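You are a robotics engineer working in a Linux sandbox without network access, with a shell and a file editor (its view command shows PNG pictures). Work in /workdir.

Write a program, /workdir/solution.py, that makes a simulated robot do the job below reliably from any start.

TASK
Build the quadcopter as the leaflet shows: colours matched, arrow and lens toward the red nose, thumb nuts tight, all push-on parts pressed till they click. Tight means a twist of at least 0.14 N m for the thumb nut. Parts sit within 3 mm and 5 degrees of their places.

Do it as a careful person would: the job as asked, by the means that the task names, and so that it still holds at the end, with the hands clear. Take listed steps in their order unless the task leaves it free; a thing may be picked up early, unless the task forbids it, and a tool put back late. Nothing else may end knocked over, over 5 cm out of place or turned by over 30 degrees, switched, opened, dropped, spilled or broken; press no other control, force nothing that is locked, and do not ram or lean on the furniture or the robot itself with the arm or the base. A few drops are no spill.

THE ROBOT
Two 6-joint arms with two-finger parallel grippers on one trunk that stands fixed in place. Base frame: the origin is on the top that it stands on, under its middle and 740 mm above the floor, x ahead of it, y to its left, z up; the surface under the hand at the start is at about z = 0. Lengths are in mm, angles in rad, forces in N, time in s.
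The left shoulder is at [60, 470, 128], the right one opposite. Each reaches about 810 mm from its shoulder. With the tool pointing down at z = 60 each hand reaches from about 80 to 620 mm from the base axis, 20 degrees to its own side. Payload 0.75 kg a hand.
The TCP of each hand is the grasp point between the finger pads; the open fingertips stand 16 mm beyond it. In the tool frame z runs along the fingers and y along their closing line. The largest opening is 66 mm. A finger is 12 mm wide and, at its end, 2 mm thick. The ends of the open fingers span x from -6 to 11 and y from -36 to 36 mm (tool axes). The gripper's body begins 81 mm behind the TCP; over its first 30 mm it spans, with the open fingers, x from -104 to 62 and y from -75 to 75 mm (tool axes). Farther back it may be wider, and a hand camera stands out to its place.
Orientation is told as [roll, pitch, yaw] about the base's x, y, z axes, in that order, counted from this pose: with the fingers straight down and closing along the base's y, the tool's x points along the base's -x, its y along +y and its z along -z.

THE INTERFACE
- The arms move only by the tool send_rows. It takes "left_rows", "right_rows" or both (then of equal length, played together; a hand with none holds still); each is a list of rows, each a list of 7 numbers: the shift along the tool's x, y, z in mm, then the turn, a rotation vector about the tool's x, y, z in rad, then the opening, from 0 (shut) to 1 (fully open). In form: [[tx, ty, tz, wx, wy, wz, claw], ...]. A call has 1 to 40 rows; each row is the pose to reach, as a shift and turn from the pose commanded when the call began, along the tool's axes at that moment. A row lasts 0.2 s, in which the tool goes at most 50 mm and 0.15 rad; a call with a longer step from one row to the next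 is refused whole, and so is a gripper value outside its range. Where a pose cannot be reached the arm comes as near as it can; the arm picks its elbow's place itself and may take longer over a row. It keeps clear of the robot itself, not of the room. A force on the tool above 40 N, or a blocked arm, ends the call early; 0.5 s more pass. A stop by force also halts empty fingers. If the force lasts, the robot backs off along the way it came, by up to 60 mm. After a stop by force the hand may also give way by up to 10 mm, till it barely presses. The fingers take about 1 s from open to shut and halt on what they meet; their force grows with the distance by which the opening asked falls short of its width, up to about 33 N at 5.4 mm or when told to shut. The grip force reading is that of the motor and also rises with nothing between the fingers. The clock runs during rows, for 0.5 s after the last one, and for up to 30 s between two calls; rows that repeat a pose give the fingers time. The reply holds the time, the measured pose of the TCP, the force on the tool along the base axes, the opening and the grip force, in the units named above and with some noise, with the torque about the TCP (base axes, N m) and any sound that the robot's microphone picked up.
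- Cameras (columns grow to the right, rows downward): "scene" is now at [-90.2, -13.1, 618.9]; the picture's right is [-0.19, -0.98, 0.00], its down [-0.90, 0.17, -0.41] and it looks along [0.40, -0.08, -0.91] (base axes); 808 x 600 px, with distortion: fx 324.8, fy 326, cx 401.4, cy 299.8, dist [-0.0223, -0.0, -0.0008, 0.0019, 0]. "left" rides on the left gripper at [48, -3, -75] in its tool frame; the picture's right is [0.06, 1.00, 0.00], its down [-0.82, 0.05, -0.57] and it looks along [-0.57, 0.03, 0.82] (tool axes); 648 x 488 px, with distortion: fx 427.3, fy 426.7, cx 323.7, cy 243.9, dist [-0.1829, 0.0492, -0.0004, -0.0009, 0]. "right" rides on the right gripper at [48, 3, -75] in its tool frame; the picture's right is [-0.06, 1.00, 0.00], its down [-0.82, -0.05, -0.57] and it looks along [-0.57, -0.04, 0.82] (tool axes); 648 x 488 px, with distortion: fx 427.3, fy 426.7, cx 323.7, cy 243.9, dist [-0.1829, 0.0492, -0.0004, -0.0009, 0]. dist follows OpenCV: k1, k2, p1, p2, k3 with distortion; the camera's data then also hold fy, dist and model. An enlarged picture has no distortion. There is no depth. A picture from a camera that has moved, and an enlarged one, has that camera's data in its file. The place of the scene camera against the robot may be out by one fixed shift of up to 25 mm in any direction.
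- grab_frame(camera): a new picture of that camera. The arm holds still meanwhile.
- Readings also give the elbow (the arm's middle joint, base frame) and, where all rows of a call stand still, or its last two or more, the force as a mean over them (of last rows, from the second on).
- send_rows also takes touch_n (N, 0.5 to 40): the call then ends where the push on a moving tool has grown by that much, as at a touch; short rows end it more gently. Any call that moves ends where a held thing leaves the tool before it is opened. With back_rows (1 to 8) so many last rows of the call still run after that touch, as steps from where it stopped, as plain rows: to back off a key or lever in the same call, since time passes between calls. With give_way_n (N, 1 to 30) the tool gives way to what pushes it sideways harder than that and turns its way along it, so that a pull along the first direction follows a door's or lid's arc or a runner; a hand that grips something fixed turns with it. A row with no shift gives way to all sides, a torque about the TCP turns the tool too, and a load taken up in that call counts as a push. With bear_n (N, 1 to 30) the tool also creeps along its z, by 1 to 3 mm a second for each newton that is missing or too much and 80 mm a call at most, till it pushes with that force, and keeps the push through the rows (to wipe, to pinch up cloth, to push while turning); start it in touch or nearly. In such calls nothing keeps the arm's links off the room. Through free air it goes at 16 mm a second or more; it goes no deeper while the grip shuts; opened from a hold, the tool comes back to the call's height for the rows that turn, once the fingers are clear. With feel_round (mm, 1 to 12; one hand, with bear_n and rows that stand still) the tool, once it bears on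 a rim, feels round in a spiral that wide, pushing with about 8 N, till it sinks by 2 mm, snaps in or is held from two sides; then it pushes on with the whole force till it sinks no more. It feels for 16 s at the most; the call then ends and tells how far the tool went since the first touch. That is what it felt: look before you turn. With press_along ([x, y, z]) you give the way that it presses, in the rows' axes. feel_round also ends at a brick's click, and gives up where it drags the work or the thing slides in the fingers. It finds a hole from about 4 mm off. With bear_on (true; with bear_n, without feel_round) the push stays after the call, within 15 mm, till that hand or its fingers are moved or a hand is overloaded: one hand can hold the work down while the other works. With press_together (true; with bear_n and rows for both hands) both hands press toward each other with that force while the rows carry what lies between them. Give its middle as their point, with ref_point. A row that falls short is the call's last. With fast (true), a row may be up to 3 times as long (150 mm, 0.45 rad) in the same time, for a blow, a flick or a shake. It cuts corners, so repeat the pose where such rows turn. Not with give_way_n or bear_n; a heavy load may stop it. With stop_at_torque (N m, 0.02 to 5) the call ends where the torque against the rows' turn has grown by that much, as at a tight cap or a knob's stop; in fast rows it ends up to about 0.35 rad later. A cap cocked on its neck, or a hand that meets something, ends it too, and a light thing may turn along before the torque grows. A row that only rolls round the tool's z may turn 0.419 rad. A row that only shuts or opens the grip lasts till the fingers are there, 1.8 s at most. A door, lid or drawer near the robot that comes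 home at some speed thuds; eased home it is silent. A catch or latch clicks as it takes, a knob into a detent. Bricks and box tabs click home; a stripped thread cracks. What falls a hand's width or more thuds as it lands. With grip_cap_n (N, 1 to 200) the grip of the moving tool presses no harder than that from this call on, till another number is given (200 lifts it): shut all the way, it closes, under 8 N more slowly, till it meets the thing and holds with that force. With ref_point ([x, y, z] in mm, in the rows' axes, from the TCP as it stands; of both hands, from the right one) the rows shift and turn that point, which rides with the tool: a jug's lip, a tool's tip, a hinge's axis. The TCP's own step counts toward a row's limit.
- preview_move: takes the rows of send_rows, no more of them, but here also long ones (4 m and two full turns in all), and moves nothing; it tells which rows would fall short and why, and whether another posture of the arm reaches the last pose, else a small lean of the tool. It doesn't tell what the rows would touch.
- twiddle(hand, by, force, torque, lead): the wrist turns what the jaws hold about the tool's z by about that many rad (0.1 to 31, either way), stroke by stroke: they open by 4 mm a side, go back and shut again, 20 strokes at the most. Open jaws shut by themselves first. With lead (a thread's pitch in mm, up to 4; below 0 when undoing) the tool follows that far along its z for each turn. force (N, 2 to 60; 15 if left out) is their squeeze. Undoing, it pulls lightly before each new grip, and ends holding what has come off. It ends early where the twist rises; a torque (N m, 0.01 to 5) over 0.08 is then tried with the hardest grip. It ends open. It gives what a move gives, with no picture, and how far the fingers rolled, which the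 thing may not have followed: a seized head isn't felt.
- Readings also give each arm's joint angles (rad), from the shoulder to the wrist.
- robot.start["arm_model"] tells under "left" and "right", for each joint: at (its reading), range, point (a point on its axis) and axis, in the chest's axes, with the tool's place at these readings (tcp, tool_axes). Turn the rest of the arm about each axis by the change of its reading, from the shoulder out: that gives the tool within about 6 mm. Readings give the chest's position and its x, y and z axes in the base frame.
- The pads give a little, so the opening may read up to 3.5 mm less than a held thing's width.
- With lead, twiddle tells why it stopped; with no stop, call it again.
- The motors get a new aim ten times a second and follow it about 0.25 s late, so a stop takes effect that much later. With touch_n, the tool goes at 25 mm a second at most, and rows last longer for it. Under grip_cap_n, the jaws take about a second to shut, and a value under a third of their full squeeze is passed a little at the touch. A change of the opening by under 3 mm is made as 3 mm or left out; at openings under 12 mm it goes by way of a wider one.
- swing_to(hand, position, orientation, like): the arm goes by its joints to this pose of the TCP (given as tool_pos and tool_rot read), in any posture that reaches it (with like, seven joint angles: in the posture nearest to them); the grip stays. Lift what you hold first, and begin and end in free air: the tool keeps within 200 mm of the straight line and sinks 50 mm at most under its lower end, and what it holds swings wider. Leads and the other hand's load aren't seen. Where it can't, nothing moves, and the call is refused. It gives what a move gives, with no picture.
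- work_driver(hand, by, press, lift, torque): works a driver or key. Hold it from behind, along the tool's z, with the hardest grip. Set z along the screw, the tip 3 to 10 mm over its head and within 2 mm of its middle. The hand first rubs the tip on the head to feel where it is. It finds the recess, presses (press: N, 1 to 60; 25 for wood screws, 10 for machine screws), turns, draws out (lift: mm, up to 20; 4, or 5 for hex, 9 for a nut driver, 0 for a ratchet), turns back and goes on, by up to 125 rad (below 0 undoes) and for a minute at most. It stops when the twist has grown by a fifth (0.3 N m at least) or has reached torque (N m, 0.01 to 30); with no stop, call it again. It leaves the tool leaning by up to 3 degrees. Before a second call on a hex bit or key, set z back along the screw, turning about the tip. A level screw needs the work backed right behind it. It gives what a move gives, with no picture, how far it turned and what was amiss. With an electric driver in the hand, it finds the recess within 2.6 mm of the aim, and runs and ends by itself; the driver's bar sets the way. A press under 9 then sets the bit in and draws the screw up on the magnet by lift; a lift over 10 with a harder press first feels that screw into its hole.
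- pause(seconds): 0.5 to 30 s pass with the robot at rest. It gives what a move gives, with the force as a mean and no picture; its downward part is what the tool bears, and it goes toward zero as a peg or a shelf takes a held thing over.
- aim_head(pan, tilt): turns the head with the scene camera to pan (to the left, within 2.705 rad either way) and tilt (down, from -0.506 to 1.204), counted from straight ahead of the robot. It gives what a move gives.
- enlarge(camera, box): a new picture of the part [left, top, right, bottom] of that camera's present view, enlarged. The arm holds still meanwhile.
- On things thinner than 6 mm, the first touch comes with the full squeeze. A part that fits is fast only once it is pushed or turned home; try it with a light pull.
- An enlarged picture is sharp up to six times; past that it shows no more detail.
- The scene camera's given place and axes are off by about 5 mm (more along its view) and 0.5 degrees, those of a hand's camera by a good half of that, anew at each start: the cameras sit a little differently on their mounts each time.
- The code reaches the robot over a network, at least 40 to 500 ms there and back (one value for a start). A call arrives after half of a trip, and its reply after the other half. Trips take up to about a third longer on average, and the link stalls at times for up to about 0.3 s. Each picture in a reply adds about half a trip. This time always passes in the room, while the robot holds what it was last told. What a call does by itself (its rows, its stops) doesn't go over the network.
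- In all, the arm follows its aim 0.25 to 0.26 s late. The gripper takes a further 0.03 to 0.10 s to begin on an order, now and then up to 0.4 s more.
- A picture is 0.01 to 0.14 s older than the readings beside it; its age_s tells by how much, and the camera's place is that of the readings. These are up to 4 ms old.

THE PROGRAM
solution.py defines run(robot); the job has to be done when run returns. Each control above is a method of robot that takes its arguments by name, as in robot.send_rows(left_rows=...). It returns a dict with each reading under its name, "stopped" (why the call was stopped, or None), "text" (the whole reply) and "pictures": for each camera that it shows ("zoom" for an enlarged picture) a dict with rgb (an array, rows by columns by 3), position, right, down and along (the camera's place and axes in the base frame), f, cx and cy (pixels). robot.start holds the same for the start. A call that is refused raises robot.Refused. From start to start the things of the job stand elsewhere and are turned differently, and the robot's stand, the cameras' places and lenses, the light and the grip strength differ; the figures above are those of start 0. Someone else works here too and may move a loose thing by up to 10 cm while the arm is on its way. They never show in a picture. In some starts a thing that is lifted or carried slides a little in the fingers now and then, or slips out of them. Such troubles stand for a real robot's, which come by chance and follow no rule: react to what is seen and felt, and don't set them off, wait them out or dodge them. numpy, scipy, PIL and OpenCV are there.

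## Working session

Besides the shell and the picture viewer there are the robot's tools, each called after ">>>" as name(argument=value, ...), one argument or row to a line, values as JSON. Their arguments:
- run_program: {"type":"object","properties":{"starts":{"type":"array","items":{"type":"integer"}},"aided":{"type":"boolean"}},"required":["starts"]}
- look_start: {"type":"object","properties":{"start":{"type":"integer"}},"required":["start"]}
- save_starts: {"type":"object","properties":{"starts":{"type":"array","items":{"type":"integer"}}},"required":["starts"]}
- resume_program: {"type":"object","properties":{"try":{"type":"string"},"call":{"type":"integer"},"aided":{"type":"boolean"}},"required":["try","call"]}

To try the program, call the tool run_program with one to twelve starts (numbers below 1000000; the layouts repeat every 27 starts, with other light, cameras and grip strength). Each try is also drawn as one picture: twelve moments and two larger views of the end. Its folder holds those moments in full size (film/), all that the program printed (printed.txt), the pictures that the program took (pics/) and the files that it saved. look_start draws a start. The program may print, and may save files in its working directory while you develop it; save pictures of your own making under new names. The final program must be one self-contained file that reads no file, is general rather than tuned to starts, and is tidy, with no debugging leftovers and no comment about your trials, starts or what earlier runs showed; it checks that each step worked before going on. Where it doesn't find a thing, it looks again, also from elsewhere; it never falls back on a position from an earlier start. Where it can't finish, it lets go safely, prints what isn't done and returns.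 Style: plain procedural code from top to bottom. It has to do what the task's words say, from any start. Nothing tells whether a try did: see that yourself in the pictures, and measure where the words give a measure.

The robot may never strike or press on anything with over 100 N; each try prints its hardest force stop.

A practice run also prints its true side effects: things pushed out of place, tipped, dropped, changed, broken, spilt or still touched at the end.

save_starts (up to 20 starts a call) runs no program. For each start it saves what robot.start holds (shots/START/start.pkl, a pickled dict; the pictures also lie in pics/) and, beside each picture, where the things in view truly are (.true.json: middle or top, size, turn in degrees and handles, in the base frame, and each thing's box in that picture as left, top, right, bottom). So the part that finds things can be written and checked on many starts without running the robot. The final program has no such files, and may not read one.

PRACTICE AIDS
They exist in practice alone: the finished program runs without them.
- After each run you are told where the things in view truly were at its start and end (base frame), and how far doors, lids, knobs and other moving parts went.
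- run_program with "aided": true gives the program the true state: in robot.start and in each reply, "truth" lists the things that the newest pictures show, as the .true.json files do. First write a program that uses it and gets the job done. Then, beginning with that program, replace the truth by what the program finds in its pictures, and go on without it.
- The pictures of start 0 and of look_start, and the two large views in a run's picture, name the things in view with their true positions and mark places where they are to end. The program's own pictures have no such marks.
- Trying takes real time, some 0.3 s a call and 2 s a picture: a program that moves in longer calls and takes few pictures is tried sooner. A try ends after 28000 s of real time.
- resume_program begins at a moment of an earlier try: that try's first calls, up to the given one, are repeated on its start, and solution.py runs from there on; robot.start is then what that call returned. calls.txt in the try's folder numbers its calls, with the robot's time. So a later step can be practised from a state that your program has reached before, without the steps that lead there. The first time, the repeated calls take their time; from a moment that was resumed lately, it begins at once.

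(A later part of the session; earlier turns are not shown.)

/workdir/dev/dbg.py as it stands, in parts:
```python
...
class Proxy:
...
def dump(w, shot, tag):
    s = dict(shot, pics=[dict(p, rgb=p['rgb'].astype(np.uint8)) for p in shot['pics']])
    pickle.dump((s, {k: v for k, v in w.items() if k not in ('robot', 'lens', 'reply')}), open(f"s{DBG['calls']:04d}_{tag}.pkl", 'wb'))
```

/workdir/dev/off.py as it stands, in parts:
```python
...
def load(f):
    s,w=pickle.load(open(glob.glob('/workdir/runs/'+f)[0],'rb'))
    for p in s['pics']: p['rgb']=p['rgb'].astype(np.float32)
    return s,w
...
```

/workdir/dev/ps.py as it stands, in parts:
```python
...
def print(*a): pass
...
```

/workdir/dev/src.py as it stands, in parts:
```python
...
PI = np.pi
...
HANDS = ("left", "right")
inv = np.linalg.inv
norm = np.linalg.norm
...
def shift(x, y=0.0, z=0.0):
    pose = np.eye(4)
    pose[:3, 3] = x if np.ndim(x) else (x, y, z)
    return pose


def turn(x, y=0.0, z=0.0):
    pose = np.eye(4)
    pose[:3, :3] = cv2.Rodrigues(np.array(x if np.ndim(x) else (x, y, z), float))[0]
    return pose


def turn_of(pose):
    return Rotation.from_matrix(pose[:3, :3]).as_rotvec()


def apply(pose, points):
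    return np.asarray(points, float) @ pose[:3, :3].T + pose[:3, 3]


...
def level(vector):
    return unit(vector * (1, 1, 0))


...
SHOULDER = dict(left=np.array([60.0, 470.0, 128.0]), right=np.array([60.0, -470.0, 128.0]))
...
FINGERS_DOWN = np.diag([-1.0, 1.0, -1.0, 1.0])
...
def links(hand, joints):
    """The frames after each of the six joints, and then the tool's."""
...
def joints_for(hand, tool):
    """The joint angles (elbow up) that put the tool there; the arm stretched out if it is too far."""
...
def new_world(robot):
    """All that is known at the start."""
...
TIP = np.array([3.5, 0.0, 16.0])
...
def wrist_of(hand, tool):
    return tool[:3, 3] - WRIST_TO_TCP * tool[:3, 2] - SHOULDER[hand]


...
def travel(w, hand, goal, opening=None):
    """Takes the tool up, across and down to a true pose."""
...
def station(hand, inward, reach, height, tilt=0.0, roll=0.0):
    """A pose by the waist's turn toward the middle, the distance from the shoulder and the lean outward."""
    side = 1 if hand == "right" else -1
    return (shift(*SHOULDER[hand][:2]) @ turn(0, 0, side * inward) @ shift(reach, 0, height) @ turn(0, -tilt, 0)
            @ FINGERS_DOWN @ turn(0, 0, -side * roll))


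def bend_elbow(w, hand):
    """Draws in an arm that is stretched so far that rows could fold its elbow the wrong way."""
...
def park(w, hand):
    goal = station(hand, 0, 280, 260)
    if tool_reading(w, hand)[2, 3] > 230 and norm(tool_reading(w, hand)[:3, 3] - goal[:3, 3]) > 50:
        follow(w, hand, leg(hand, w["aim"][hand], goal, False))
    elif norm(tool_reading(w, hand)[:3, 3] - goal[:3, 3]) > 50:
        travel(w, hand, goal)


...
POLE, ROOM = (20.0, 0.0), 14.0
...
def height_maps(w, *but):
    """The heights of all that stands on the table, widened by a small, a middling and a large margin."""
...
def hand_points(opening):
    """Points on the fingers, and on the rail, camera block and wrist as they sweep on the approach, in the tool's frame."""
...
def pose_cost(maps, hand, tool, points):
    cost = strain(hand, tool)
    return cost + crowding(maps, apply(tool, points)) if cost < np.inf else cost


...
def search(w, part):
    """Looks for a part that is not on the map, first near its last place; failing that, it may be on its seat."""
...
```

```bash
cd /workdir/dev; sed -n 1540,2102p src.py; cat x20.py; cat mk.sh
```

```text
    tool = true_tool(w, hand)
    sink(w, hand, TIP, -25 * tool[:3, 2], 5)
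    move_to(w, hand, within_reach(hand, tool @ shift(0, 0, -rise)))


def set_down(w, hand, part, goal):
    """Lays the held part on the table and looks how it has come to lie."""
    travel(w, hand, within_reach(hand, shift(0, 0, 35) @ goal @ inv(part["grip"])))
    fit_grip(w, take_shot(w, hand), part, 0)
    tool = goal @ inv(part["grip"])
    move_to(w, hand, shift(0, 0, 12) @ tool)
    point = apply(part["grip"], part["middle"])
    steer(w, hand, point, shift(0, 0, 4) @ tool, 3, 8)
    sink(w, hand, point, -7 * UP)
    part.update(place="table", failed=[])
    put_on_map(w, part, true_tool(w, hand) @ part["grip"], (5, 5, 0.15, 0.003, 0.003, 0.1))
    let_go(w, hand, 55)
    move_to(w, hand, overlook(w, hand, part, tool), FULL_OPENING)
    shot = look_at(w, hand, part)
    dbg_pic(shot, 'down', [(part["solids"], part["pose"])])  #D
    confirm(w, shot, part)


def carry(w, part, plans):
    """Lays a part elsewhere on the table by the best of the plans; with none, it makes room around the part."""
    if not plans:
        neighbours = [other for other in lying(w, part, w["body"]) if apart(part, other) < 45]
        options = [(relay_plans(w, height_maps(w, other), other, goals_of(w, other)), other)
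                   for other in sorted(neighbours, key=lambda other: apart(part, other))[:3]]
        plans, part = next((option for option in options if option[0]), ([], part))
    if not plans:
        raise Setback(f"no way is found to move the {name_of(part)}")
    _, hand, hold, goal = plans[0]
    say('===== carry', name_of(part), round(plans[0][0], 1), hand, middle_of(part), goal[:2, 3])  #D
    pick(w, hand, part, hold)
    set_down(w, hand, part, goal)


# ---------------------------------------------------------------- fitting parts to the drone

# per kind: how far above its seat it first meets the drone, and below what height it has gone on
ENTRY = dict(arm=(20.8, 2.2), deck=(11.8, 2.2), nut=(7.8, 5.3), controller=(4.5, 3.2), canopy=(5, 3.6), battery=(10, 5),
             camera=(4.5, 3.2), antenna=(8.4, 5.5), propeller=(8, 4.5))
LAID_ON = ("arm", "deck")
BESIDE = [(0, 0), (0, 0), (1, 1), (-1, -1), (1, -1), (-1, 1)]


def fitted(w, *but):
    return [part for part in w["parts"] if part["place"] == "drone" and not any(part is other for other in but)]


def on_seat(w, kind, corner):
    return next((part for part in fitted(w) if (part["kind"], part["corner"]) == (kind, corner)), None)


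def base_of(w, part):
    """The part that carries this one's seat, if that is not the body."""
    if part["kind"] == "propeller":
        return on_seat(w, "arm", part["corner"])
    return on_seat(w, "deck", None) if part["kind"] in TRAYS else None


def rebuild_drone(w):
    """Makes the body's model that of the drone as far as it is built."""
    solids = [solid(apply(part["seat"], s["points"]), s["colour"]) for part in fitted(w) for s in part["solids"]]
    w["body"].update(bulk(w["body"]["bare"] + solids), built=bool(solids))


def fit_on_drone(w, shot, part, seat, spread, reaches=(8, 4)):
    """Measures where a part sits on the drone, starting from this seat; gives that and the fit's quality."""
    body = w["body"]
    others = [(body["bare"], body["pose"]), *((other["solids"], body["pose"] @ other["seat"]) for other in fitted(w, part)),
              *in_the_way(w, shot, body, body["pose"])]
    pose = body["pose"] @ seat
    found = fit(shot["pics"][:1], shot["camera"], part["solids"], pose, spread, others, reaches)[0]
    found, quality, count, _ = fit(shot["pics"], shot["camera"], part["solids"], found, spread, others, (6, 4), prior=pose)
    return inv(body["pose"]) @ found, quality * min(1, count / 20)


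def settle(w, part, seat):
    """Notes where a part sits within the play of its holes, and how high while it is not yet home."""
    off, laid_on = inv(part["ideal"]) @ seat, part["kind"] in LAID_ON
    slack, height = 0.8 if laid_on else 1.5, 0 if laid_on or part["fast"] else max(off[2, 3], 0)
    part["seat"] = part["ideal"] @ shift(*np.clip(off[:2, 3], -slack, slack), height) @ turn(0, 0, yaw_of(off))
    rebuild_drone(w)


def watch_drone(w, shot):
    """Finds the drone near its place on the map, or else takes it off the map."""
    body = w["body"]
    if observe(w, shot, body):
        return
    dump(w, shot, 'nodrone')  #D
    pivot = shift(shot["tool"][:3, 3])
    turned = [pivot @ turn(0, 0, yaw) @ inv(pivot) @ body["pose"] for yaw in np.arange(-4, 5) * 0.12]
    put_on_map(w, body, best_match(w, shot, body, turned, 25)[1], spread=(3, 3, 0.15, 0.003, 0.003, 0.03))
    if observe(w, shot, body):
        return
    lose(body, middle_of(body))
    raise Setback("the drone is not where it was")


def target_of(w, part, base_seat=None):
    """Where the part has to go, given how the part that carries it sits."""
    base = base_of(w, part)
    if base is None:
        return w["body"]["pose"] @ part["ideal"]
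    return w["body"]["pose"] @ (base["seat"] if base_seat is None else base_seat) @ inv(base["ideal"]) @ part["ideal"]


def sight_seat(w, hand, part, close=True):
    """Looks at the held part and its seat in one picture; gives the seat's pose."""
    between = (target_of(w, part)[:3, 3] + apply(true_tool(w, hand) @ part["grip"], part["middle"])) / 2
    shot = take_shot(w, hand, between if close else None, part["radius"] + 22)
    fit_grip(w, shot, part, 0.15 * close)
    before = inv(shot["camera"]) @ target_of(w, part)  #D
    watch_drone(w, shot)
    base, seat = base_of(w, part), None
    if base is not None:
        seat, quality = fit_on_drone(w, shot, base, base["seat"], [0.6, 0.6, 0.3, 0.004, 0.004, 0.02], (6, 3))
        say('base', quality, deg(gap(base["seat"], seat)))  #D
        seat = seat if quality > 0.25 else base["seat"]
        settle(w, base, seat)
    say('seat moved', deg(gap(shot["camera"] @ before, target_of(w, part, seat))))  #D
    dbg_pic(shot, 'seat', [(w["body"]["solids"], w["body"]["pose"]), (part["solids"], shot["tool"] @ part["grip"])])  #D
    return target_of(w, part, seat)


def vantage(w, hand, part, target):
    """A pose above and near the seat from which the camera sees enough of the drone past the held part."""
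    body, pic, tool, choices = w["body"], w["lens"][hand], target @ inv(part["grip"]), []
    rise, maps = max(top_of(body) + 18 - target[2, 3], 30), height_maps(w)
    for x, y in np.mgrid[-70:71:35, -70:71:35].reshape(2, -1).T:
        pose = within_reach(hand, shift(x * level(tool[:3, 0]) + y * level(tool[:3, 1]) + rise * UP) @ tool, 585)
        view = inv(pose @ w["mount"][hand])
        hiding = [(fingers(GRIPS[part["kind"]][2]), view @ pose), (part["solids"], view @ pose @ part["grip"])]
        rim = outline(pic, body["solids"], view @ body["pose"], hiding, 12)
        inside = in_frame(pic, to_pixels(pic, rim["rays"]), 40)
        slopes = edge_slopes(view, body["pose"], rim["points"][inside], rim["normals"][inside], pic["f"])[2]
        cov = inv(slopes.T @ slopes + np.diag(1 / np.square([5, 5, 5, 0.02, 0.02, 0.1])))
        across = lever(target[:3, 3] - body["pose"][:3, 3])[:2]
        error = np.sqrt(np.trace(across @ cov @ across.T) + cov[5, 5] * min(part["radius"], 50) ** 2)
        choices.append((error + 0.002 * np.hypot(x, y) + 0.3 * min(pose_cost(maps, hand, pose, hand_points(40)), 20), pose))
    return min(choices, key=lambda choice: choice[0])[1]


def sight_closely(w, hand, part, target, height):
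    """Looks at the seat from this height over it; the deck, which hides the drone, goes a little aside for that."""
    tool = target @ inv(part["grip"])
    if part["kind"] == "deck":
        move_to(w, hand, shift(0, 0, 24) @ tool)
        move_to(w, hand, shift(30 * level(tool[:3, 0]) + 24 * UP) @ tool)
    elif height:
        move_to(w, hand, shift(0, 0, height) @ tool)
    return sight_seat(w, hand, part)


def line_up(w, hand, part):
    """Brings the held part to just over its seat; gives the seat's pose."""
    mouth = ENTRY[part["kind"]][0]
    over = vantage(w, hand, part, target_of(w, part))
    travel(w, hand, over)
    target = sight_seat(w, hand, part, close=False)
    tool = target @ inv(part["grip"])
    if norm(wrist_of(hand, tool)) > 599 or -tool[2, 2] < np.cos(0.12 if part["kind"] == "nut" else 0.55):
        raise Setback(f"the {name_of(part)} cannot reach its seat as it is held")
    move_to(w, hand, within_reach(hand, shift(0, 0, over[2, 3] - tool[2, 3]) @ tool))
    target = sight_closely(w, hand, part, target, mouth + 11)
    steer(w, hand, part["grip"][:3, 3], shift(0, 0, mouth + 2.5) @ target @ inv(part["grip"]), 0.7, 3)
    say('at mouth', deg(gap(shift(0, 0, mouth + 2.5) @ target, true_tool(w, hand) @ part["grip"])))  #D
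    return target


def height_over(w, hand, part, place):
    return (true_tool(w, hand) @ part["grip"])[2, 3] - place[2]


def circle(w, hand, point):
    """Circles lightly on the rim that holds the tool's point up, so that the part can drop in."""
    centre = apply(true_tool(w, hand), point) - 1.2 * UP
    places = [centre + radius * np.array([np.cos(a), np.sin(a), 0]) for radius in (2, 3, 4) for a in np.arange(6) * PI / 3]
    send(w, hand, shifts_to(w, hand, point, places + [centre] * 2), free=False)
    doubt(w, w["body"], [2, 2, 0, 0, 0, 0.03])


def lower(w, hand, part, place):
    """Lowers the part toward the place till it is held up; gives its height over the place."""
    point, (mouth, enough), circled = part["grip"][:3, 3], ENTRY[part["kind"]], False
    height = wanted = height_over(w, hand, part, place)
    while wanted > -3:
        wanted -= 1.7 if wanted < 6 or wanted > mouth - 4 else 3.5
        step_to(w, hand, point, place + wanted * UP, free=wanted > mouth + 0.5)
        height = height_over(w, hand, part, place)
        say('   lower', wanted, apply(true_tool(w, hand), point) - place)  #D
        if height - wanted > 2.6:
            press(w, hand, point, 4)
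            before, height = height, height_over(w, hand, part, place)
            say('   nudge', apply(true_tool(w, hand), point) - place)  #D
            if before - height < 0.8:
                if circled or height < enough:
                    break
                circle(w, hand, point)
                say('   CIRCLE', apply(true_tool(w, hand), point) - place)  #D
                place, circled = np.r_[apply(true_tool(w, hand), point)[:2], place[2]], True
            wanted = height_over(w, hand, part, place)
    return height


def slide_on(w, hand, part, target):
    """Lowers the part onto its seat; where it is held up, it lifts it, looks again and tries beside."""
    mouth, enough = ENTRY[part["kind"]]
    for x, y in BESIDE:
        height = lower(w, hand, part, apply(target, (x, y, 0)))
        say('ATTEMPT', name_of(part), (x, y), 'height', height)  #D
        if height < enough:
            return
        sink(w, hand, part["grip"][:3, 3], 4 * UP)
        doubt(w, w["body"], [1.5, 1.5, 0, 0, 0, 0.02])
        target = sight_closely(w, hand, part, target, None)
        start = mouth if part["kind"] == "deck" else min(height, mouth)
        steer(w, hand, part["grip"][:3, 3], target @ shift(0, 0, start + 2.5) @ inv(part["grip"]), 0.8, 3)
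    raise Setback(f"the {name_of(part)} does not go onto its seat")


def push_home(w, hand, forces, give, snaps):
    """Presses harder and harder till more snaps have been heard or the hand has sunk by give mm; tells if it snapped."""
    start = apply(true_tool(w, hand), TIP)[2]
    for force in forces:
        ran = press(w, hand, TIP, force)
        say('   pressed', force, apply(true_tool(w, hand), TIP)[2] - start, w["reply"][hand + "_wrist_force"])  #D
        if not ran or w["snaps"] > snaps or apply(true_tool(w, hand), TIP)[2] < start - give:
            break
    press(w, hand, TIP, 0)
    return w["snaps"] > snaps


def loosen(w, part):
    """Counts a part that lies on the drone as loose again, so that it is taken off and put on anew."""
    pose = w["body"]["pose"] @ part["seat"]
    lose(part, apply(pose, part["middle"]))
    rebuild_drone(w)
    put_on_map(w, part, pose, spread=(2, 2, 2, 0.05, 0.05, 0.05))
    part["pose"] = pose


def check_seat(w, hand, part):
    """Looks whether a part sits on its seat, or on the way into it; if it doesn't, it counts as loose again."""
    body, kind = w["body"], part["kind"]
    doubt(w, body, [1.5, 1.5, 0, 0, 0, 0.02])
    shot = take_shot(w, hand, apply(body["pose"] @ part["seat"], part["middle"]), part["radius"] + 14)
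    dbg_pic(shot, 'check', [(body["solids"], body["pose"])])  #D
    watch_drone(w, shot)
    home, yaw = shift(0, 0, part["ideal"][2, 3] - part["seat"][2, 3]) @ part["seat"], 0.3 if kind == "propeller" else 0.05
    fits = [fit_on_drone(w, shot, part, shift(0, 0, height) @ home, [1, 1, 3, 0.05, 0.05, yaw], (14, 6))
            for height in (0, 3, 6)[:1 if part["fast"] else 3]]
    seat, quality = max(fits, key=lambda found: found[1] * (1.15 if found is fits[0] else 1))
    off = gap(home, seat)
    say('CHECK', name_of(part), part["fast"], 'q', quality, 'off seat', deg(off))  #D
    height, tilt = (2.7, 0.07) if kind in LAID_ON else (ENTRY[kind][1] + 2.5, 0.12)
    if part["fast"] or quality > 0.3 and norm(off[:2]) < 2.7 and -2.7 < off[2] < height and norm(off[3:5]) < tilt:
        start = home if part["fast"] or kind in LAID_ON else shift(0, 0, off[2]) @ home
        settle(w, part, fit_on_drone(w, shot, part, start, [0.4, 0.4, 0.1, 0.002, 0.002, yaw / 2])[0])
        return
    dump(w, shot, 'unseated')  #D
    part["seat"] = seat
    loosen(w, part)
    if quality < 0.3:
        lose(part, part["last"])
    raise Setback(f"the {name_of(part)} does not sit right")


def hover_over(w, part, height, opening):
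    """Brings an empty hand over a part on the drone, with its fingertips at this height over the part's foot."""
    body, maps, points = w["body"], height_maps(w), hand_points(opening)
    ways = [(hand, shift(0, 0, height) @ turn(0, 0, yaw) @ FINGERS_DOWN @ shift(-TIP)) for hand in HANDS for yaw in ROUND]
    costs = [pose_cost(maps, hand, body["pose"] @ part["seat"] @ hold, points) for hand, hold in ways]
    if min(costs) == np.inf:
        raise Setback(f"the {name_of(part)} on the drone is out of reach")
    hand, hold = ways[np.argmin(costs)]
    make_room_for(w, hand)
    travel(w, hand, shift(0, 0, 50) @ body["pose"] @ part["seat"] @ hold, FULL_OPENING)
    check_seat(w, hand, part)
    move_to(w, hand, shift(0, 0, 12) @ body["pose"] @ part["seat"] @ hold, opening)
    steer(w, hand, TIP, body["pose"] @ part["seat"] @ hold, 0.7, 4)
    return hand


def press_from_above(w, part):
    """Presses a part home with the fingertips on its top; if it will not click, it is to be put on anew."""
    hand, snaps = hover_over(w, part, top_of(part) + 2.5, 5), w["snaps"]
    sink(w, hand, TIP, -4.5 * UP, 1.5)
    part["fast"] = push_home(w, hand, (6, 12, 17, 22, 26, 30), 7, snaps)
    let_go(w, hand, 45)
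    check_seat(w, hand, part)
    if not part["fast"]:
        loosen(w, part)
        raise Setback(f"the {name_of(part)} does not click")


# ---------------------------------------------------------------- turning the nuts

ROLL_END, NUT_OPENING = 2.85, 32.0


def roll(w, hand, angle, rate=0.4, **options):
    """Rolls the hand about the middle of its fingertips."""
    start, count = w["aim"][hand], int(abs(angle) / rate) + 1
    aims = [start @ shift(TIP) @ turn(0, 0, angle * k / count) @ shift(-TIP) for k in range(1, count + 1)]
    return send(w, hand, aims + aims[-1:] * 2, free=False, **options)


def grip_nut_anew(w, hand, nut):
    """With the open fingers over the nut: rolls back and takes it, with the fingers beside the battery tray's wall."""
    body = w["body"]
    across, now = yaw_of(inv(body["pose"]) @ true_tool(w, hand) @ FINGERS_DOWN), joint_reading(w, hand)[5]
    angles = np.linspace(-ROLL_END, PI - ROLL_END, 60) - now
    roll(w, hand, angles[(np.abs(np.cos(across - angles)) < 0.2) | (nut["seat"][0, 3] > 0)][0],
         opening=NUT_OPENING)
    doubt(w, body, [2, 2, 0, 0, 0, 0.05])
    shot = take_shot(w, hand)
    y = yaw_of(body["pose"])  #D
    dbg_pic(shot, 'nut', [(body['solids'], body['pose'])])  #D
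    watch_drone(w, shot)
    seat, quality = fit_on_drone(w, shot, nut, nut["seat"], [0.6, 0.6, 1, 0.003, 0.003, 0.01])
    say('drone turned', np.degrees(yaw_of(body['pose']) - y), 'nut', quality, seat[:3, 3] - nut["ideal"][:3, 3])  #D
    if quality > 0.25:
        settle(w, nut, seat)
    else:
        check_seat(w, hand, nut)
    tips = apply(body["pose"], (*nut["seat"][:2, 3], DECK_TOP + 8))
    steer(w, hand, TIP, shift(tips) @ turn(0, 0, yaw_of(true_tool(w, hand) @ FINGERS_DOWN)) @ FINGERS_DOWN @ shift(-TIP), 0.9, 6)
    set_jaws(w, hand, 0)
    if not gripping(w, hand, "nut"):
        raise Setback("the fingers missed the nut on its stud")


def twist_on(w, hand):
    """The twist that the hand puts on the nut, from the torque reading and from how far the wrist trails."""
    lag = wrapped(joints_for(hand, w["aim"][hand])[5] - joint_reading(w, hand)[5])
    say('      twist', w["reply"][hand + "_ft_torque"][2], JOINT_STIFFNESS[5] * lag, 'j6', joint_reading(w, hand)[5], 'tip z', apply(true_tool(w, hand), TIP)[2] - DECK_TOP)  #D
    return (w["reply"][hand + "_ft_torque"][2] + JOINT_STIFFNESS[5] * lag) / 2


def stroke(w, hand):
    """One stroke on the nut while pressing the drone to the mat; gives the twist if the nut came up tight."""
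    twists, brisk = [], True
    while joint_reading(w, hand)[5] < ROLL_END - 0.1 and gripping(w, hand, "nut"):
        left = ROLL_END - joint_reading(w, hand)[5]
        if brisk:
            press(w, hand, TIP, 7)
            if not roll(w, hand, left, 0.25, stop_at_torque=0.14):
                press(w, hand, TIP, 9)
            twist_on(w, hand)  #D
            twists, brisk = [], False
            continue
        roll(w, hand, min(0.1, left))
        twists.append(twist_on(w, hand))
        if len(twists) > 1 and (min(twists[-2:]) > 0.27 or len(twists) > 11 or twists[-1] < max(twists) - 0.13):
            roll(w, hand, -twists[-1] / JOINT_STIFFNESS[5])
            return np.mean(sorted(twists)[-3:]) if min(twists[-2:]) < 0.27 else min(twists[-2:])
        brisk = len(twists) > 1 and max(twists) < 0.13
    return 0.0


def screw_down(w, hand, nut):
    """Runs the nut in the fingers down its stud till it is tight."""
    for count in range(24):
        twist = stroke(w, hand)
        say('STROKE', count, 'twist', twist)  #D
        press(w, hand, TIP, 0)
        set_jaws(w, hand, 25)
        if twist > 0.21:
            doubt(w, w["body"], [3, 3, 0, 0, 0, 0.08])
            nut.update(fast=True, seat=nut["ideal"].copy())
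            rebuild_drone(w)
            return
        sink(w, hand, TIP, 13 * UP, 5)
        grip_nut_anew(w, hand, nut)
    raise Setback("a nut does not get tight")


# ---------------------------------------------------------------- the job

STEPS = ([("arm", corner) for corner in range(4)] + [("deck", None)] + [("nut", corner) for corner in range(4)]
         + [(kind, None) for kind in ("controller", "canopy", "battery", "camera", "antenna")]
         + [("propeller", corner) for corner in range(4)])
SETBACKS_PER_STEP = 8


def suits(part, kind, corner):
    return part["kind"] == kind and (kind not in ("arm", "propeller") or part["colour"] == CORNER_COLOURS[corner])


def goals_of(w, part):
    """Where a loose part is to go in the end."""
    step = next(step for step in STEPS if suits(part, *step) and on_seat(w, *step) is None)
    return [w["site"] @ seat for seat in seats(*step)]


def clear_site(w, site, extra, step=None):
    """Lays aside what lies on the site, but for the parts that this step takes anyway."""
    for part in lying(w, w["body"]):
        if part["pose"] is not None and on_site(site, part, extra) and not (step and suits(part, *step)):
            carry(w, part, relay_plans(w, height_maps(w, part), part, goals_of(w, part)))


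def prepare_site(w, kind, corner):
    """Has the body stand where both hands can work on it, with nothing else in the way."""
    body = w["body"]
    if body["pose"] is None:
        search(w, body)
    if w["site"] is None:
        w["site"] = choose_site(w)
        say('site', w["site"][:2, 3], np.degrees(yaw_of(w["site"])), site_cost(w["site"]), site_cost(body["pose"]))  #D
    if site_cost(body["pose"]) > site_cost(w["site"]) + (6 if body.get("built") else 1.5):
        clear_site(w, w["site"], 0)
        maps = height_maps(w, body)
        carry(w, body, carryings(maps, body, takings(maps, body, body["pose"], True), [w["site"]]))
    clear_site(w, body["pose"], 0 if body.get("built") else ROOM, (kind, corner))


def fetch(w, kind, corner):
    """Takes a part for this step so that it can go straight to its seat; gives the hand and the part."""
    for _ in range(4):
        loose = [part for part in w["parts"] if part["place"] == "table" and suits(part, kind, corner)]
        if all(part["pose"] is None for part in loose):
            search(w, loose[0])
        goals, options = [w["body"]["pose"] @ seat for seat in seats(kind, corner)], []
        for part in [part for part in loose if part["pose"] is not None]:
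            maps = height_maps(w, part)
            plans = direct_plans(maps, part, part["pose"], goals)
            options.append((plans[0] if plans else (np.inf,), part, maps))
        plan, part, maps = min(options, key=lambda option: option[0][0] - 20 * on_site(w["body"]["pose"], option[1]))
        if plan[0] > least_cost(maps, part, goals) + 4 or plan[0] == np.inf:
            detours = relay_plans(w, maps, part, goals)
            if plan[0] == np.inf or detours and detours[0][0] + 3 < plan[0]:
                carry(w, part, detours)
                continue
        cost, hand, hold, goal = plan
        say('===== fetch', name_of(part), corner, round(cost, 1), hand, 'lean', np.degrees(np.arccos(-hold[2, 2])), middle_of(part))  #D
        part.update(corner=corner, ideal=inv(w["body"]["pose"]) @ goal, fast=False)
        pick(w, hand, part, hold)
        return hand, part
    raise Setback(f"no way is found to bring the {kind} to its seat")


def put_on(w, kind, corner):
    """Fetches a part, puts it on its seat and makes it fast if it is to be."""
    (hand, part), snaps = fetch(w, kind, corner), w["snaps"]
    slide_on(w, hand, part, line_up(w, hand, part))
    part.update(place="drone", seat=shift(0, 0, 4.5 * (kind == "nut")) @ inv(w["body"]["pose"]) @ target_of(w, part))
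    w["held"][hand] = None
    rebuild_drone(w)
    if kind == "nut":
        screw_down(w, hand, part)
    elif kind in LAID_ON:
        push_home(w, hand, (3,), 3, snaps)
    else:
        part["fast"] = push_home(w, hand, (9, 13, 17, 20, 23, 26), 4, snaps)
    let_go(w, hand, 45)
    check_seat(w, hand, part)
    part["fast"] |= kind in LAID_ON


def do_step(w, kind, corner):
    """Does what is left of a step."""
    if not w["surveyed"]:
        survey(w)
    for part in w["parts"]:
        if part["place"] == "table" and part["pose"] is None and not part["sought"]:
            search(w, part)
    prepare_site(w, kind, corner)
    part = on_seat(w, kind, corner)
    if part is None:
        put_on(w, kind, corner)
    elif kind == "nut":
        hand = hover_over(w, part, 19, NUT_OPENING)
        grip_nut_anew(w, hand, part)
        screw_down(w, hand, part)
        let_go(w, hand, 45)
    elif kind in LAID_ON:
        hover_over(w, part, 50, FULL_OPENING)
        part["fast"] = True
    else:
        press_from_above(w, part)


def recover(w):
    """After a setback: gets both hands free and clear of the work."""
    for hand in HANDS:
        part, tool = w["held"][hand], true_tool(w, hand)
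        if part:
            w["held"][hand] = None
            set_jaws(w, hand, 0)
            if w["reply"][hand + "_opening"] > 3:
                w["held"][hand] = part
                sink(w, hand, TIP, 25 * UP, 3)
            else:
                lose(part, apply(tool @ part["grip"], part["middle"]))
        if not w["held"][hand] and tool[2, 3] < 110:
            let_go(w, hand, 70)
        bend_elbow(w, hand)
    for hand in HANDS:
        if w["held"][hand]:
            put_back(w, hand, w["held"][hand])


def put_back(w, hand, part):
    """Lays a held part on a free spot."""
    if part is w["body"]:
        goals = [w["site"]]
    else:
        if w["body"]["pose"] is None:
            search(w, w["body"])
        tool = true_tool(w, hand)
        goals = [goal for spot in free_spots(w, height_maps(w), part, tool[:3, 3], [hand], dict.fromkeys(HANDS, 0))
                 for goal in layings(part, spot)]
    plans = carryings(height_maps(w), part, [(0, hand, inv(part["grip"]))], goals)
    if not plans:
        raise Setback(f"no place is found to lay down the {name_of(part)}")
    make_room_for(w, hand)
    set_down(w, hand, part, plans[0][3])


def is_done(w, kind, corner):
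    part = on_seat(w, kind, corner)
    return part is not None and part["fast"]


def build(w):
    """Takes the steps in their order; stops at one that fails again and again."""
    for kind, corner in STEPS:
        setbacks, shaken = 0, False
        while not is_done(w, kind, corner) or shaken:
            try:
                if shaken:
                    recover(w)
                    shaken = False
                else:
                    do_step(w, kind, corner)
            except (Setback, w["robot"].Refused) as trouble:
                print(f"{kind}: {trouble}")
                say('SETBACK', kind, corner, trouble)  #D
                checkpoint(w, 'setback')  #D
                setbacks, shaken = setbacks + 1, True
                if setbacks > SETBACKS_PER_STEP:
                    return
        checkpoint(w, f'{kind}{corner}')  #D


def finish(w):
    """Frees and parks the hands and tells what is not done."""
    for hand in HANDS:
        try:
            if w["held"][hand]:
                recover(w)
            park(w, hand)
        except (Setback, w["robot"].Refused) as trouble:
            print(trouble)
    undone = [kind for kind, corner in STEPS if not is_done(w, kind, corner)]
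    print("Not done: " + ", ".join(undone) if undone else "The quadcopter is built.")


def run(robot):
    robot = Proxy(robot)
    if RESUME:
        w = restore(robot, RESUME)
        if 'setback' in RESUME:
            try: recover(w)
            except Setback as e: say('SETBACK in first recover', e); recover(w)
    else:
        w = new_world(robot)
    build(w)
    finish(w)
#!/bin/bash
# dev build: mk.sh main.py [resume checkpoint]
cd /workdir/dev
cat src.py dbg.py > ../solution.py
echo "RESUME = '$2'" >> ../solution.py
cat $1 >> ../solution.py
cat >> ../solution.py <<'E2'
_run = run
def run(robot):
    try: _run(robot)
    except Exception as e:
        import traceback; say(traceback.format_exc()); print('EXCEPTION', repr(e)[:200])
E2
python -m py_compile ../solution.py && rm -rf ../__pycache__
```

```bash
cd /workdir/dev; cp src.py old/src047.py; cat dbg.py; ls; grep -n "robot's body" ../runs/047_start22/dbg.txt | head -5 | cut -c1-700
```

```text
import pickle, time, os
np.set_printoptions(precision=2, suppress=True, linewidth=200)
DBG = dict(calls=0, n=0, f=None, t0=time.time())
def say(*a):
    if DBG['f'] is None: DBG['f'] = open('dbg.txt', 'w')
    print(f"[{DBG['calls']}]", *[np.round(x, 2) if isinstance(x, (float, np.floating)) else x for x in a], file=DBG['f'], flush=True)
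class Proxy:
    def __init__(s, r): s.r = r; s.start = r.start; s.Refused = r.Refused
    def __getattr__(s, name):
        f = getattr(s.r, name)
        def call(**k):
            DBG['calls'] += 1
            out = f(**k)
            if out.get('truth'): DBG['truth'] = out['truth']
            if name not in ('grab_frame', 'enlarge'):
                import re
                odd = [l for l in out['text'].split('\n') if not re.match(r'(time|stops so far|left_|right_|chest|head pan|truth|every row|left joints allow|right joints allow)', l) and l.strip()]
                if odd or out['stopped']: say(name, 'TEXT', out['stopped'], odd)
                if out['stopped'] and 'torque' not in out['stopped'] and 'twist' not in out['stopped']:
                    h = 'left' if 'left_rows' in k else 'right'
                    say('   STOP', h, out[h + '_tool_pos'], out[h + '_tool_rot'], out[h + '_wrist_force'], out[h + '_joint angles'], 'rows', len(k.get(h + '_rows', [])))
            return out
        return call
def note(*a):
    if DBG.get('g') is None: DBG['g'] = open('moves.txt', 'w')
    print(f"[{DBG['calls']}]", *[np.round(x, 2) if isinstance(x, (float, np.floating)) else x for x in a], file=DBG['g'], flush=True)
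def dbg_reply(w, hand, reply, expected):
    import sys
    note(sys._getframe(2).f_code.co_name, sys._getframe(3).f_code.co_name, hand[0], 'tip', apply(true_tool(w, hand), TIP), 'dq', np.round((joint_reading(w, hand) - expected) * 1000, 0), 'F', reply[hand + '_wrist_force'], 'T', reply[hand + '_ft_torque'], 'open', reply[hand + '_opening'])
def dbg_pic(shot, tag, things=()):
    ims = []
    for pic in shot['pics']:
        I = np.ascontiguousarray(np.clip(pic['rgb'], 0, 255).astype(np.uint8)[:, :, ::-1])
        V = inv(shot['camera'])
        for k, (solids, T) in enumerate(things):
            r = outline(pic, solids, V @ T, [(s, V @ t) for j, (s, t) in enumerate(things) if j != k] + [(shot['jaws'], V @ shot['tool'])], 7)
            for q in to_pixels(pic, r['rays']): cv2.circle(I, (int(round(q[0] * 4)), int(round(q[1] * 4))), 4, ((255, 255, 0), (255, 0, 255), (0, 255, 255))[k % 3], -1, cv2.LINE_AA, 2)
        ims.append(cv2.resize(I, (648, 488), interpolation=cv2.INTER_AREA))
    cv2.imwrite(f"d{DBG['calls']:04d}_{tag}.jpg", np.hstack(ims), [cv2.IMWRITE_JPEG_QUALITY, 85])
def checkpoint(w, tag):
    say('CHECKPOINT', tag, 'cpu', round(time.process_time()), 'real', round(time.time() - DBG['t0']))
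    pickle.dump((DBG['calls'], {k: ({a: b for a, b in v.items() if a not in ('pictures', 'truth')} if k == 'reply' else v) for k, v in w.items() if k not in ('robot', 'lens')}), open(f"ck{DBG['calls']:04d}_{tag}.pkl", 'wb'))
def restore(robot, path):
    DBG['calls'], w = pickle.load(open(path, 'rb')); w['robot'] = robot
    w['lens'] = {h: picture(robot.r.grab_frame(camera=h)['pictures'][h]) for h in HANDS}; DBG['calls'] += 2
    return w
def deg(step): return np.r_[step[:3], np.degrees(step[3:])]
def dump(w, shot, tag):
    s = dict(shot, pics=[dict(p, rgb=p['rgb'].astype(np.uint8)) for p in shot['pics']])
    pickle.dump((s, {k: v for k, v in w.items() if k not in ('robot', 'lens', 'reply')}), open(f"s{DBG['calls']:04d}_{tag}.pkl", 'wb'))
ba.pkl
ba.py
bun.py
bun1.py
bun2.py
cal.pkl
cal1.py
cal2.py
cal3.py
d0000_x.jpg
dbg.py
det1.py
det2.py
e1.py
e2.py
e3.py
e4.py
e5.py
e6.py
e7.py
ed.py
fing.py
fr.py
fr2.py
fr3.py
ini.py
kin1.py
lay.py
lf.py
lg.sh
mk.sh
mont.py
off.py
old
pm.py
poses.pkl
ps.py
ps2.py
rep.py
sm.sh
src.py
stats.py
sv1.py
sv2.py
sv3.py
t1.py
t2.py
t3.py
v.py
x0.py
x1.py
x10.py
x10b.py
x11.py
x11b.py
x12.py
x12b.py
x13.py
x13b.py
x14.py
x14b.py
x15.py
x15b.py
x16.py
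x16b.py
x17.py
x17b.py
x2.py
x20.py
x21.py
x22.py
x23.py
x3.py
x4.py
x5.py
x6.py
x7.py
x8.py
x8b.py
x9.py
x9b.py
xlib.py
548:[1096] send_rows TEXT None ["right hand out of reach, approached as far as the arm can: row 1 (row 1: the arm would meet the robot's body; short by 9.0 mm and 0.0 rad)"]
554:[1103] send_rows TEXT None ["right hand out of reach, approached as far as the arm can: row 2 (row 2: the arm would meet the robot's body; short by 12.0 mm and 0.0 rad)"]
560:[1110] send_rows TEXT None ["right hand out of reach, approached as far as the arm can: row 1 (row 1: the arm would meet the robot's body; short by 4.0 mm and 0.0 rad)"]
566:[1117] send_rows TEXT None ["right hand out of reach, approached as far as the arm can: row 2 (row 2: the arm would meet the robot's body; short by 5.0 mm and 0.0 rad)"]
573:[1131] send_rows TEXT None ["right hand out of reach, approached as far as the arm can: row 1 (row 1: the arm would meet the robot's body; short by 6.0 mm and 0.0 rad)"]
```

```bash
cd /workdir/dev; cat > x24.py <<'E'

def run(robot):
    robot = Proxy(robot)
    w = new_world(robot)
    w["free"][:] = 1
    maps = height_maps(w)
    for hand in HANDS: bend_elbow(w, hand)
    hand = "right"
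    park(w, "left")
    rng = np.random.default_rng(0)
    out = []
    for group in range(2):
        travel(w, hand, station(hand, 0.5 if group == 0 else 1.1, 260 if group == 0 else 380, 150))
        n = 0
        while n < (450 if group == 0 else 250):
            c = SHOULDER[hand][:2] if group == 0 else np.array(POLE)
            r, a = (rng.uniform(110, 240), rng.uniform(-0.3, 1.6)) if group == 0 else (rng.uniform(60, 190), rng.uniform(-1.6, 0.6))
            tip = np.r_[c + r * np.array([np.cos(a), np.sin(a)]), rng.uniform(2, 30)]
            lean = rng.choice([0, 0.17, -0.17, 0.35, -0.35, 0.55, -0.55]); cant = rng.choice([0, 0, 0, 0.14, -0.14, 0.28, -0.28])
            tool = shift(tip) @ turn(0, 0, rng.uniform(-PI, PI)) @ turn(cant, lean, 0) @ FINGERS_DOWN @ shift(-TIP)
            if pose_cost(maps, hand, tool, hand_points(45)) == np.inf: continue
            n += 1
            j0, j1 = joints_for(hand, w["aim"][hand]), joints_for(hand, shift(0, 0, 100) @ tool)
            aims = [links(hand, j0 + (j1 - j0) * t)[6] for t in (0.25, 0.5, 0.75, 1)] + [tool]
            back = inv(w["aim"][hand])
            rows = [[*(back @ aim)[:3, 3].tolist(), *turn_of(back @ aim).tolist(), 0.7] for aim in aims]
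            try: text = robot.r.preview_move(right_rows=rows)["text"]
            except robot.Refused as e: text = 'REFUSED ' + str(e)
            out.append((group, tool, text))
    pickle.dump(out, open('preview.pkl', 'wb'))
E
./mk.sh x24.py
```

```text
(no output)
```

>>> run_program(
  starts=[0],
)

```text
start 0: the program ran to its end; ended at 250 s after 704 calls; force stops 0; side effects: none; picture: runs/048_start0/film.png
truly, at the start (base frame, mm): drone body middle [252.0, -108.0, 15.0], turned -107.0 degrees; motor arm middle [131.0, 43.0, 19.0], turned 54.0 degrees; motor arm middle [169.0, 251.0, 19.0], turned 90.0 degrees; motor arm middle [221.0, 121.0, 19.0], turned 78.0 degrees; motor arm middle [259.0, 291.0, 19.0], turned 104.0 degrees; top deck middle [370.0, 213.0, 7.0], turned -177.0 degrees; flight controller middle [220.0, -245.0, 7.0], turned -118.0 degrees; canopy middle [383.0, -108.0, 12.0], turned -154.0 degrees; battery pack middle [219.0, -314.0, 13.0], turned -58.0 degrees; drone camera middle [157.0, -335.0, 11.0], turned 19.0 degrees; antenna middle [221.0, 6.0, 8.0], turned -30.0 degrees; propeller middle [274.0, -598.0, 9.0], turned 107.0 degrees; propeller middle [237.0, -451.0, 9.0], turned 145.0 degrees; propeller middle [331.0, -520.0, 9.0], turned -78.0 degrees; propeller middle [383.0, -410.0, 9.0], turned -158.0 degrees; thumb nut middle [315.0, -226.0, 7.0], turned 107.0 degrees
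truly, at the end (base frame, mm): drone body middle [252.0, -108.0, 15.0], turned -107.0 degrees; motor arm middle [131.0, 43.0, 19.0], turned 54.0 degrees; motor arm middle [169.0, 251.0, 19.0], turned 90.0 degrees; motor arm middle [221.0, 121.0, 19.0], turned 78.0 degrees; motor arm middle [259.0, 291.0, 19.0], turned 104.0 degrees; top deck middle [370.0, 213.0, 7.0], turned -177.0 degrees; flight controller middle [220.0, -245.0, 7.0], turned -118.0 degrees; canopy middle [383.0, -108.0, 12.0], turned -154.0 degrees; battery pack middle [219.0, -314.0, 13.0], turned -58.0 degrees; drone camera middle [157.0, -335.0, 11.0], turned 19.0 degrees; antenna middle [221.0, 6.0, 8.0], turned -30.0 degrees; propeller middle [274.0, -598.0, 9.0], turned 107.0 degrees; propeller middle [237.0, -451.0, 9.0], turned 145.0 degrees; propeller middle [331.0, -520.0, 9.0], turned -78.0 degrees; propeller middle [383.0, -410.0, 9.0], turned -158.0 degrees; thumb nut middle [315.0, -226.0, 7.0], turned 107.0 degrees
```

```bash
cd /workdir/dev; cat > pv1.py <<'E'
exec(open('src.py').read())
import pickle, re
np.set_printoptions(precision=1, suppress=True, linewidth=200)
out = pickle.load(open('../runs/048_start0/preview.pkl','rb'))
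from collections import Counter
print(Counter(re.sub(r'[-\d.]+','N',t)[:260] for _,_,t in out).most_common(10))
for g in (0,1):
    bad = [(tool,t) for gg,tool,t in out if gg==g and 'body' in t]
    print(g, len(bad))
    for tool,t in bad[:8]: print(t[:400])
E
python pv1.py
```

```text
[('every row is in reach', 625), ("right hand would fall short: row N (row N: the arm would meet the robot's body; short by N mm and N rad; no clear posture reaches the last pose from here; it does with the tool turned by [N, N, N] rad about the base axes)", 29), ('right hand would fall short: row N, N (row N: joint N at its end (N is at the shoulder); short by N mm and N rad; another posture of the arm reaches the last pose)', 20), ("right hand would fall short: row N (row N: the arm would meet the robot's body; short by N mm and N rad; no clear posture reaches the last pose from here)", 18), ('right hand would fall short: row N (row N: joint N at its end (N is at the shoulder); short by N mm and N rad; another posture of the arm reaches the last pose)', 4), ("right hand would fall short: row N (row N: the arm would meet the robot's body; short by N mm and N rad; another posture of the arm reaches the last pose)", 3), ('right hand would fall short: row N, N (row N: joint N at its end (N is at the shoulder); short by N mm and N rad; no clear posture reaches the last pose from here; it does with the tool turned by [N, N, N] rad about the base axes)', 1)]
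0 50
right hand would fall short: row 5 (row 5: the arm would meet the robot's body; short by 44.0 mm and 0.0 rad; no clear posture reaches the last pose from here; it does with the tool turned by [0.017, 0.262, -0.052] rad about the base axes)
right hand would fall short: row 5 (row 5: the arm would meet the robot's body; short by 78.0 mm and 0.0 rad; no clear posture reaches the last pose from here; it does with the tool turned by [-0.454, 0.192, 0.175] rad about the base axes)
right hand would fall short: row 5 (row 5: the arm would meet the robot's body; short by 4.0 mm and 0.0 rad; another posture of the arm reaches the last pose)
right hand would fall short: row 5 (row 5: the arm would meet the robot's body; short by 55.0 mm and 0.0 rad; no clear posture reaches the last pose from here)
right hand would fall short: row 5 (row 5: the arm would meet the robot's body; short by 61.0 mm and 0.0 rad; no clear posture reaches the last pose from here)
right hand would fall short: row 5 (row 5: the arm would meet the robot's body; short by 37.0 mm and 0.0 rad; no clear posture reaches the last pose from here; it does with the tool turned by [-0.227, 0.105, -0.052] rad about the base axes)
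right hand would fall short: row 5 (row 5: the arm would meet the robot's body; short by 29.0 mm and 0.0 rad; no clear posture reaches the last pose from here; it does with the tool turned by [-0.175, 0.192, 0.0] rad about the base axes)
right hand would fall short: row 5 (row 5: the arm would meet the robot's body; short by 21.0 mm and 0.0 rad; no clear posture reaches the last pose from here; it does with the tool turned by [-0.227, 0.07, 0.087] rad about the base axes)
1 0
```

```bash
cd /workdir/dev; cat > pv2.py <<'E'
exec(open('src.py').read())
import pickle, re
np.set_printoptions(precision=1, suppress=True, linewidth=200)
out = pickle.load(open('../runs/048_start0/preview.pkl','rb'))
P = hand_points(45)
rows=[]
for g,tool,t in out:
    if 'joint' in t:
        print('J', g, t[:130], joints_for('right', tool)*57.3) if len(rows)%10==0 else None
    if g==0 and 'joint' not in t:
        short = float(re.search(r'short by ([\d.]+) mm', t).group(1)) if 'body' in t else 0
        q = apply(tool, P); r = norm(q[:,:2]-SHOULDER['right'][:2],axis=1)
        d = [r[(q[:,2]>z0)&(q[:,2]<=z1)].min() if ((q[:,2]>z0)&(q[:,2]<=z1)).any() else 999 for z0,z1 in ((-9,30),(30,70),(70,130),(130,200),(200,400))]
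        tipr = norm(apply(tool,TIP)[:2]-SHOULDER['right'][:2])
        tow = level(SHOULDER['right']-tool[:3,3])
        rows.append((short, tipr, *d, tow@tool[:3,0], norm(wrist_of('right',tool)[:2])))
rows=np.array(rows)
print(rows[rows[:,0]>0][np.argsort(rows[rows[:,0]>0][:,0])])
ok=rows[rows[:,0]==0]
print(ok[np.argsort(ok[:,4])][:30])
E
python pv2.py
```

```text
J 0 right hand would fall short: row 4, 5 (row 4: joint 6 at its end (1 is at the shoulder); short by 5.0 mm and 0.349 rad; another po [  83.7  -17.7  152.5   -5.3   36.1 -157.2]
J 0 right hand would fall short: row 4, 5 (row 4: joint 6 at its end (1 is at the shoulder); short by 8.0 mm and 0.768 rad; another po [  75.5   -1.4  132.6   -0.7   61.4 -143. ]
J 0 right hand would fall short: row 4, 5 (row 4: joint 6 at its end (1 is at the shoulder); short by 11.0 mm and 1.117 rad; another p [  95.   -21.1  150.1  -12.1   47.7 -105.9]
[[  4.  174.2 145.9 119.4  96.2  96.9 101.7   0.  187.8]
 [  4.  156.2 134.4 119.7 101.   98.  118.   -0.6 208.9]
 [  6.  161.  136.3 121.1  95.4 110.3 127.5  -0.2 213.1]
 [  8.  203.7 160.5 112.5  98.   93.2 130.    0.1 178.1]
 [  8.  167.7 137.  114.2  90.8 101.3 119.8  -0.1 204. ]
 [ 14.  159.6 122.3 102.   85.3 100.7 137.8  -0.1 204.7]
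 [ 15.  150.5 121.  104.9  87.8 112.6 135.2  -0.3 215. ]
 [ 18.  122.6 108.6 110.1  89.8 107.  124.4   0.9 195.1]
 [ 21.  143.4 119.5 115.1  94.8 107.3 122.7   0.8 192.4]
 [ 24.  154.  127.9 111.8  88.1 105.3 117.8  -0.5 199.1]
 [ 26.  150.6 123.3 110.1  85.6 100.9 116.7  -0.5 202.7]
 [ 28.  156.3 127.9 111.2  88.7  97.5 106.6   0.6 182.4]
 [ 28.  153.1 122.9 105.3  86.   94.7 103.5   0.1 183.4]
 [ 29.  154.5 175.6 113.2  85.   93.6 102.1  -0.2 183.5]
 [ 32.  151.5 168.5  95.8  77.3  96.2 115.   -0.4 195.7]
 [ 32.  155.8 124.8 104.5  94.1 113.  134.4  -0.3 216.6]
 [ 33.  146.4 123.6 114.5  78.6  91.8 107.8  -0.7 206.2]
 [ 36.  151.8 129.4 111.5  92.5 117.6 145.5   0.3 219.8]
 [ 37.  145.6 120.2 109.5  92.6 109.6 126.8   0.  208. ]
 [ 43.  144.7 119.6 106.6  89.7 106.9 124.    0.2 203.2]
 [ 43.  146.5 120.8  99.   80.5  78.5  83.3  -0.6 179.5]
 [ 44.  150.3 171.7 116.5  96.8 113.8 130.8   0.1 210.1]
 [ 50.  146.2 113.1  95.3  77.9  93.4 110.8   0.4 189.1]
 [ 51.  123.8 125.7 114.9 103.8  97.  135.3   0.9 206. ]
 [ 51.  128.4 106.4  94.2  74.7  91.6 108.6   0.1 188.2]
 [ 53.  136.8 122.4 112.7 107.   86.7 108.8  -0.6 228.1]
 [ 54.  128.9 105.1  95.7  74.1  93.7 113.3   0.3 198.7]
 [ 55.  121.4 106.4 100.   97.  122.9 168.    0.4 238.6]
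 [ 56.  128.4 104.7  94.7  75.1  92.3 109.6   0.1 190.1]
 [ 57.  146.2 121.4 102.2  77.2  93.6 106.3  -0.4 188.4]
 [ 61.  129.9 110.6 109.1  99.9 126.  152.3   0.6 225.3]
 [ 62.  138.  113.7  95.3  74.8 100.2 109.   -0.3 202.1]
 [ 62.  144.5 117.2 100.   77.   98.7 125.    0.2 202.3]
 [ 62.  137.4 114.4 105.8  90.1 112.5 134.9   0.5 210.2]
 [ 63.  139.  113.9  97.5  73.2  85.9 102.    0.1 187.9]
 [ 64.  143.6 118.2 111.4 102.1  96.2 138.5  -0.6 229.1]
 [ 64.  133.4 107.5  96.9  79.2  97.2 115.8   0.2 200.4]
 [ 64.  144.8 114.7  98.2  77.5  93.4 111.1   0.4 188.7]
 [ 64.  139.  117.8 111.7 101.7 118.  132.9   0.7 202.8]
 [ 64.  123.5 113.7 115.1  94.  111.9 129.8   0.9 199.1]
 [ 67.  137.9 115.1 109.   99.4 109.7 154.   -0.4 233.9]
 [ 67.  144.8 117.4  96.4  79.4  90.9  93.8  -0.4 199.4]
 [ 68.  133.3 110.7 101.   86.4 106.8 123.7   0.6 191.9]
 [ 71.  128.  106.7 103.6  98.4  95.5 145.4  -0.5 229.4]
 [ 72.  141.1 108.1  92.8  73.1  82.4  92.8  -0.1 178.4]
 [ 74.  130.3 116.2 121.  116.6 143.  169.7   0.8 239.4]
 [ 77.  128.  107.5 106.5  83.2  98.8 116.7   0.8 184.6]
 [ 78.  148.5 115.1  96.9  79.3  94.2 111.2   0.4 190.3]
 [ 78.  138.9 103.5  88.   72.5  90.1 103.2  -0.5 183.4]
 [ 79.  132.9 107.7 101.7  91.4  85.7 128.1  -0.6 219.3]]
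[[  0.  180.2 171.2 158.2  72.7  72.7  72.7  -1.  178.9]
 [  0.  156.6 135.1 120.4  74.   79.8  86.4  -0.8 184.6]
 [  0.  163.8 159.5 154.9  76.9  72.9 100.3  -1.  205.3]
 [  0.  174.2 156.8 145.4  82.2  90.8  99.9  -0.9 204.5]
 [  0.  165.6 139.4 118.   87.4  92.8  99.    0.4 183.5]
 [  0.  158.5 130.2 112.4  87.9  94.2 100.8   0.6 185.6]
 [  0.  168.8 128.7 104.6  90.6  93.3 100.5  -0.1 186.9]
 [  0.  171.3 144.  123.3  92.4  99.1 106.3  -0.5 188.9]
 [  0.  151.9 171.7 113.5  92.6 104.4 128.    0.3 208. ]
 [  0.  165.3 183.1 124.2  94.8 111.1 128.8   0.4 208.1]
 [  0.  170.2 147.4 122.   95.9 104.6 113.4  -0.3 192.9]
 [  0.  186.2 147.4  98.1  97.5  97.6  98.9  -0.2 183.5]
 [  0.  162.7 131.3 115.8  97.6 111.4 127.8   0.1 213.7]
 [  0.  176.1 140.8 116.1  97.8  97.9  98.   -0.  180.8]
 [  0.  173.7 152.8 132.5  98.7 105.6 113.    0.5 195.2]
 [  0.  153.2 127.9 118.2  98.9 118.7 138.4   0.4 223.7]
 [  0.  173.1 149.2 126.3  99.1 100.9 105.4  -0.8 189.5]
 [  0.  186.2 161.5 134.7 100.1 102.1 105.7  -0.5 182.3]
 [  0.  127.1 112.8 113.  100.1 119.3 138.5   0.8 209.2]
 [  0.  156.  132.9 117.8 100.6 126.7 155.2   0.4 228.2]
 [  0.  139.  127.5 126.  100.6 115.5 130.8   0.9 200.5]
 [  0.  197.4 181.  158.2 100.6 100.6 100.6  -0.8 194.4]
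 [  0.  144.4 120.3 113.8 100.8 123.3 145.8   0.6 219.2]
 [  0.  162.8 135.3 115.2 101.  125.2 153.1   0.5 220.9]
 [  0.  174.5 139.2 122.  101.1 116.5 137.9  -0.2 220.4]
 [  0.  181.6 149.2 125.3 101.6 101.8 101.6  -0.1 180. ]
 [  0.  181.8 152.6 120.7 101.7 102.5 111.2   0.1 197.4]
 [  0.  160.5 166.2 140.2 102.4  75.7 103.   -0.9 203.1]
 [  0.  152.  132.2 126.2 102.7 110.5 118.4   0.9 187.8]
 [  0.  179.  156.  137.6 102.8 110.2 117.8  -0.5 204. ]]
```

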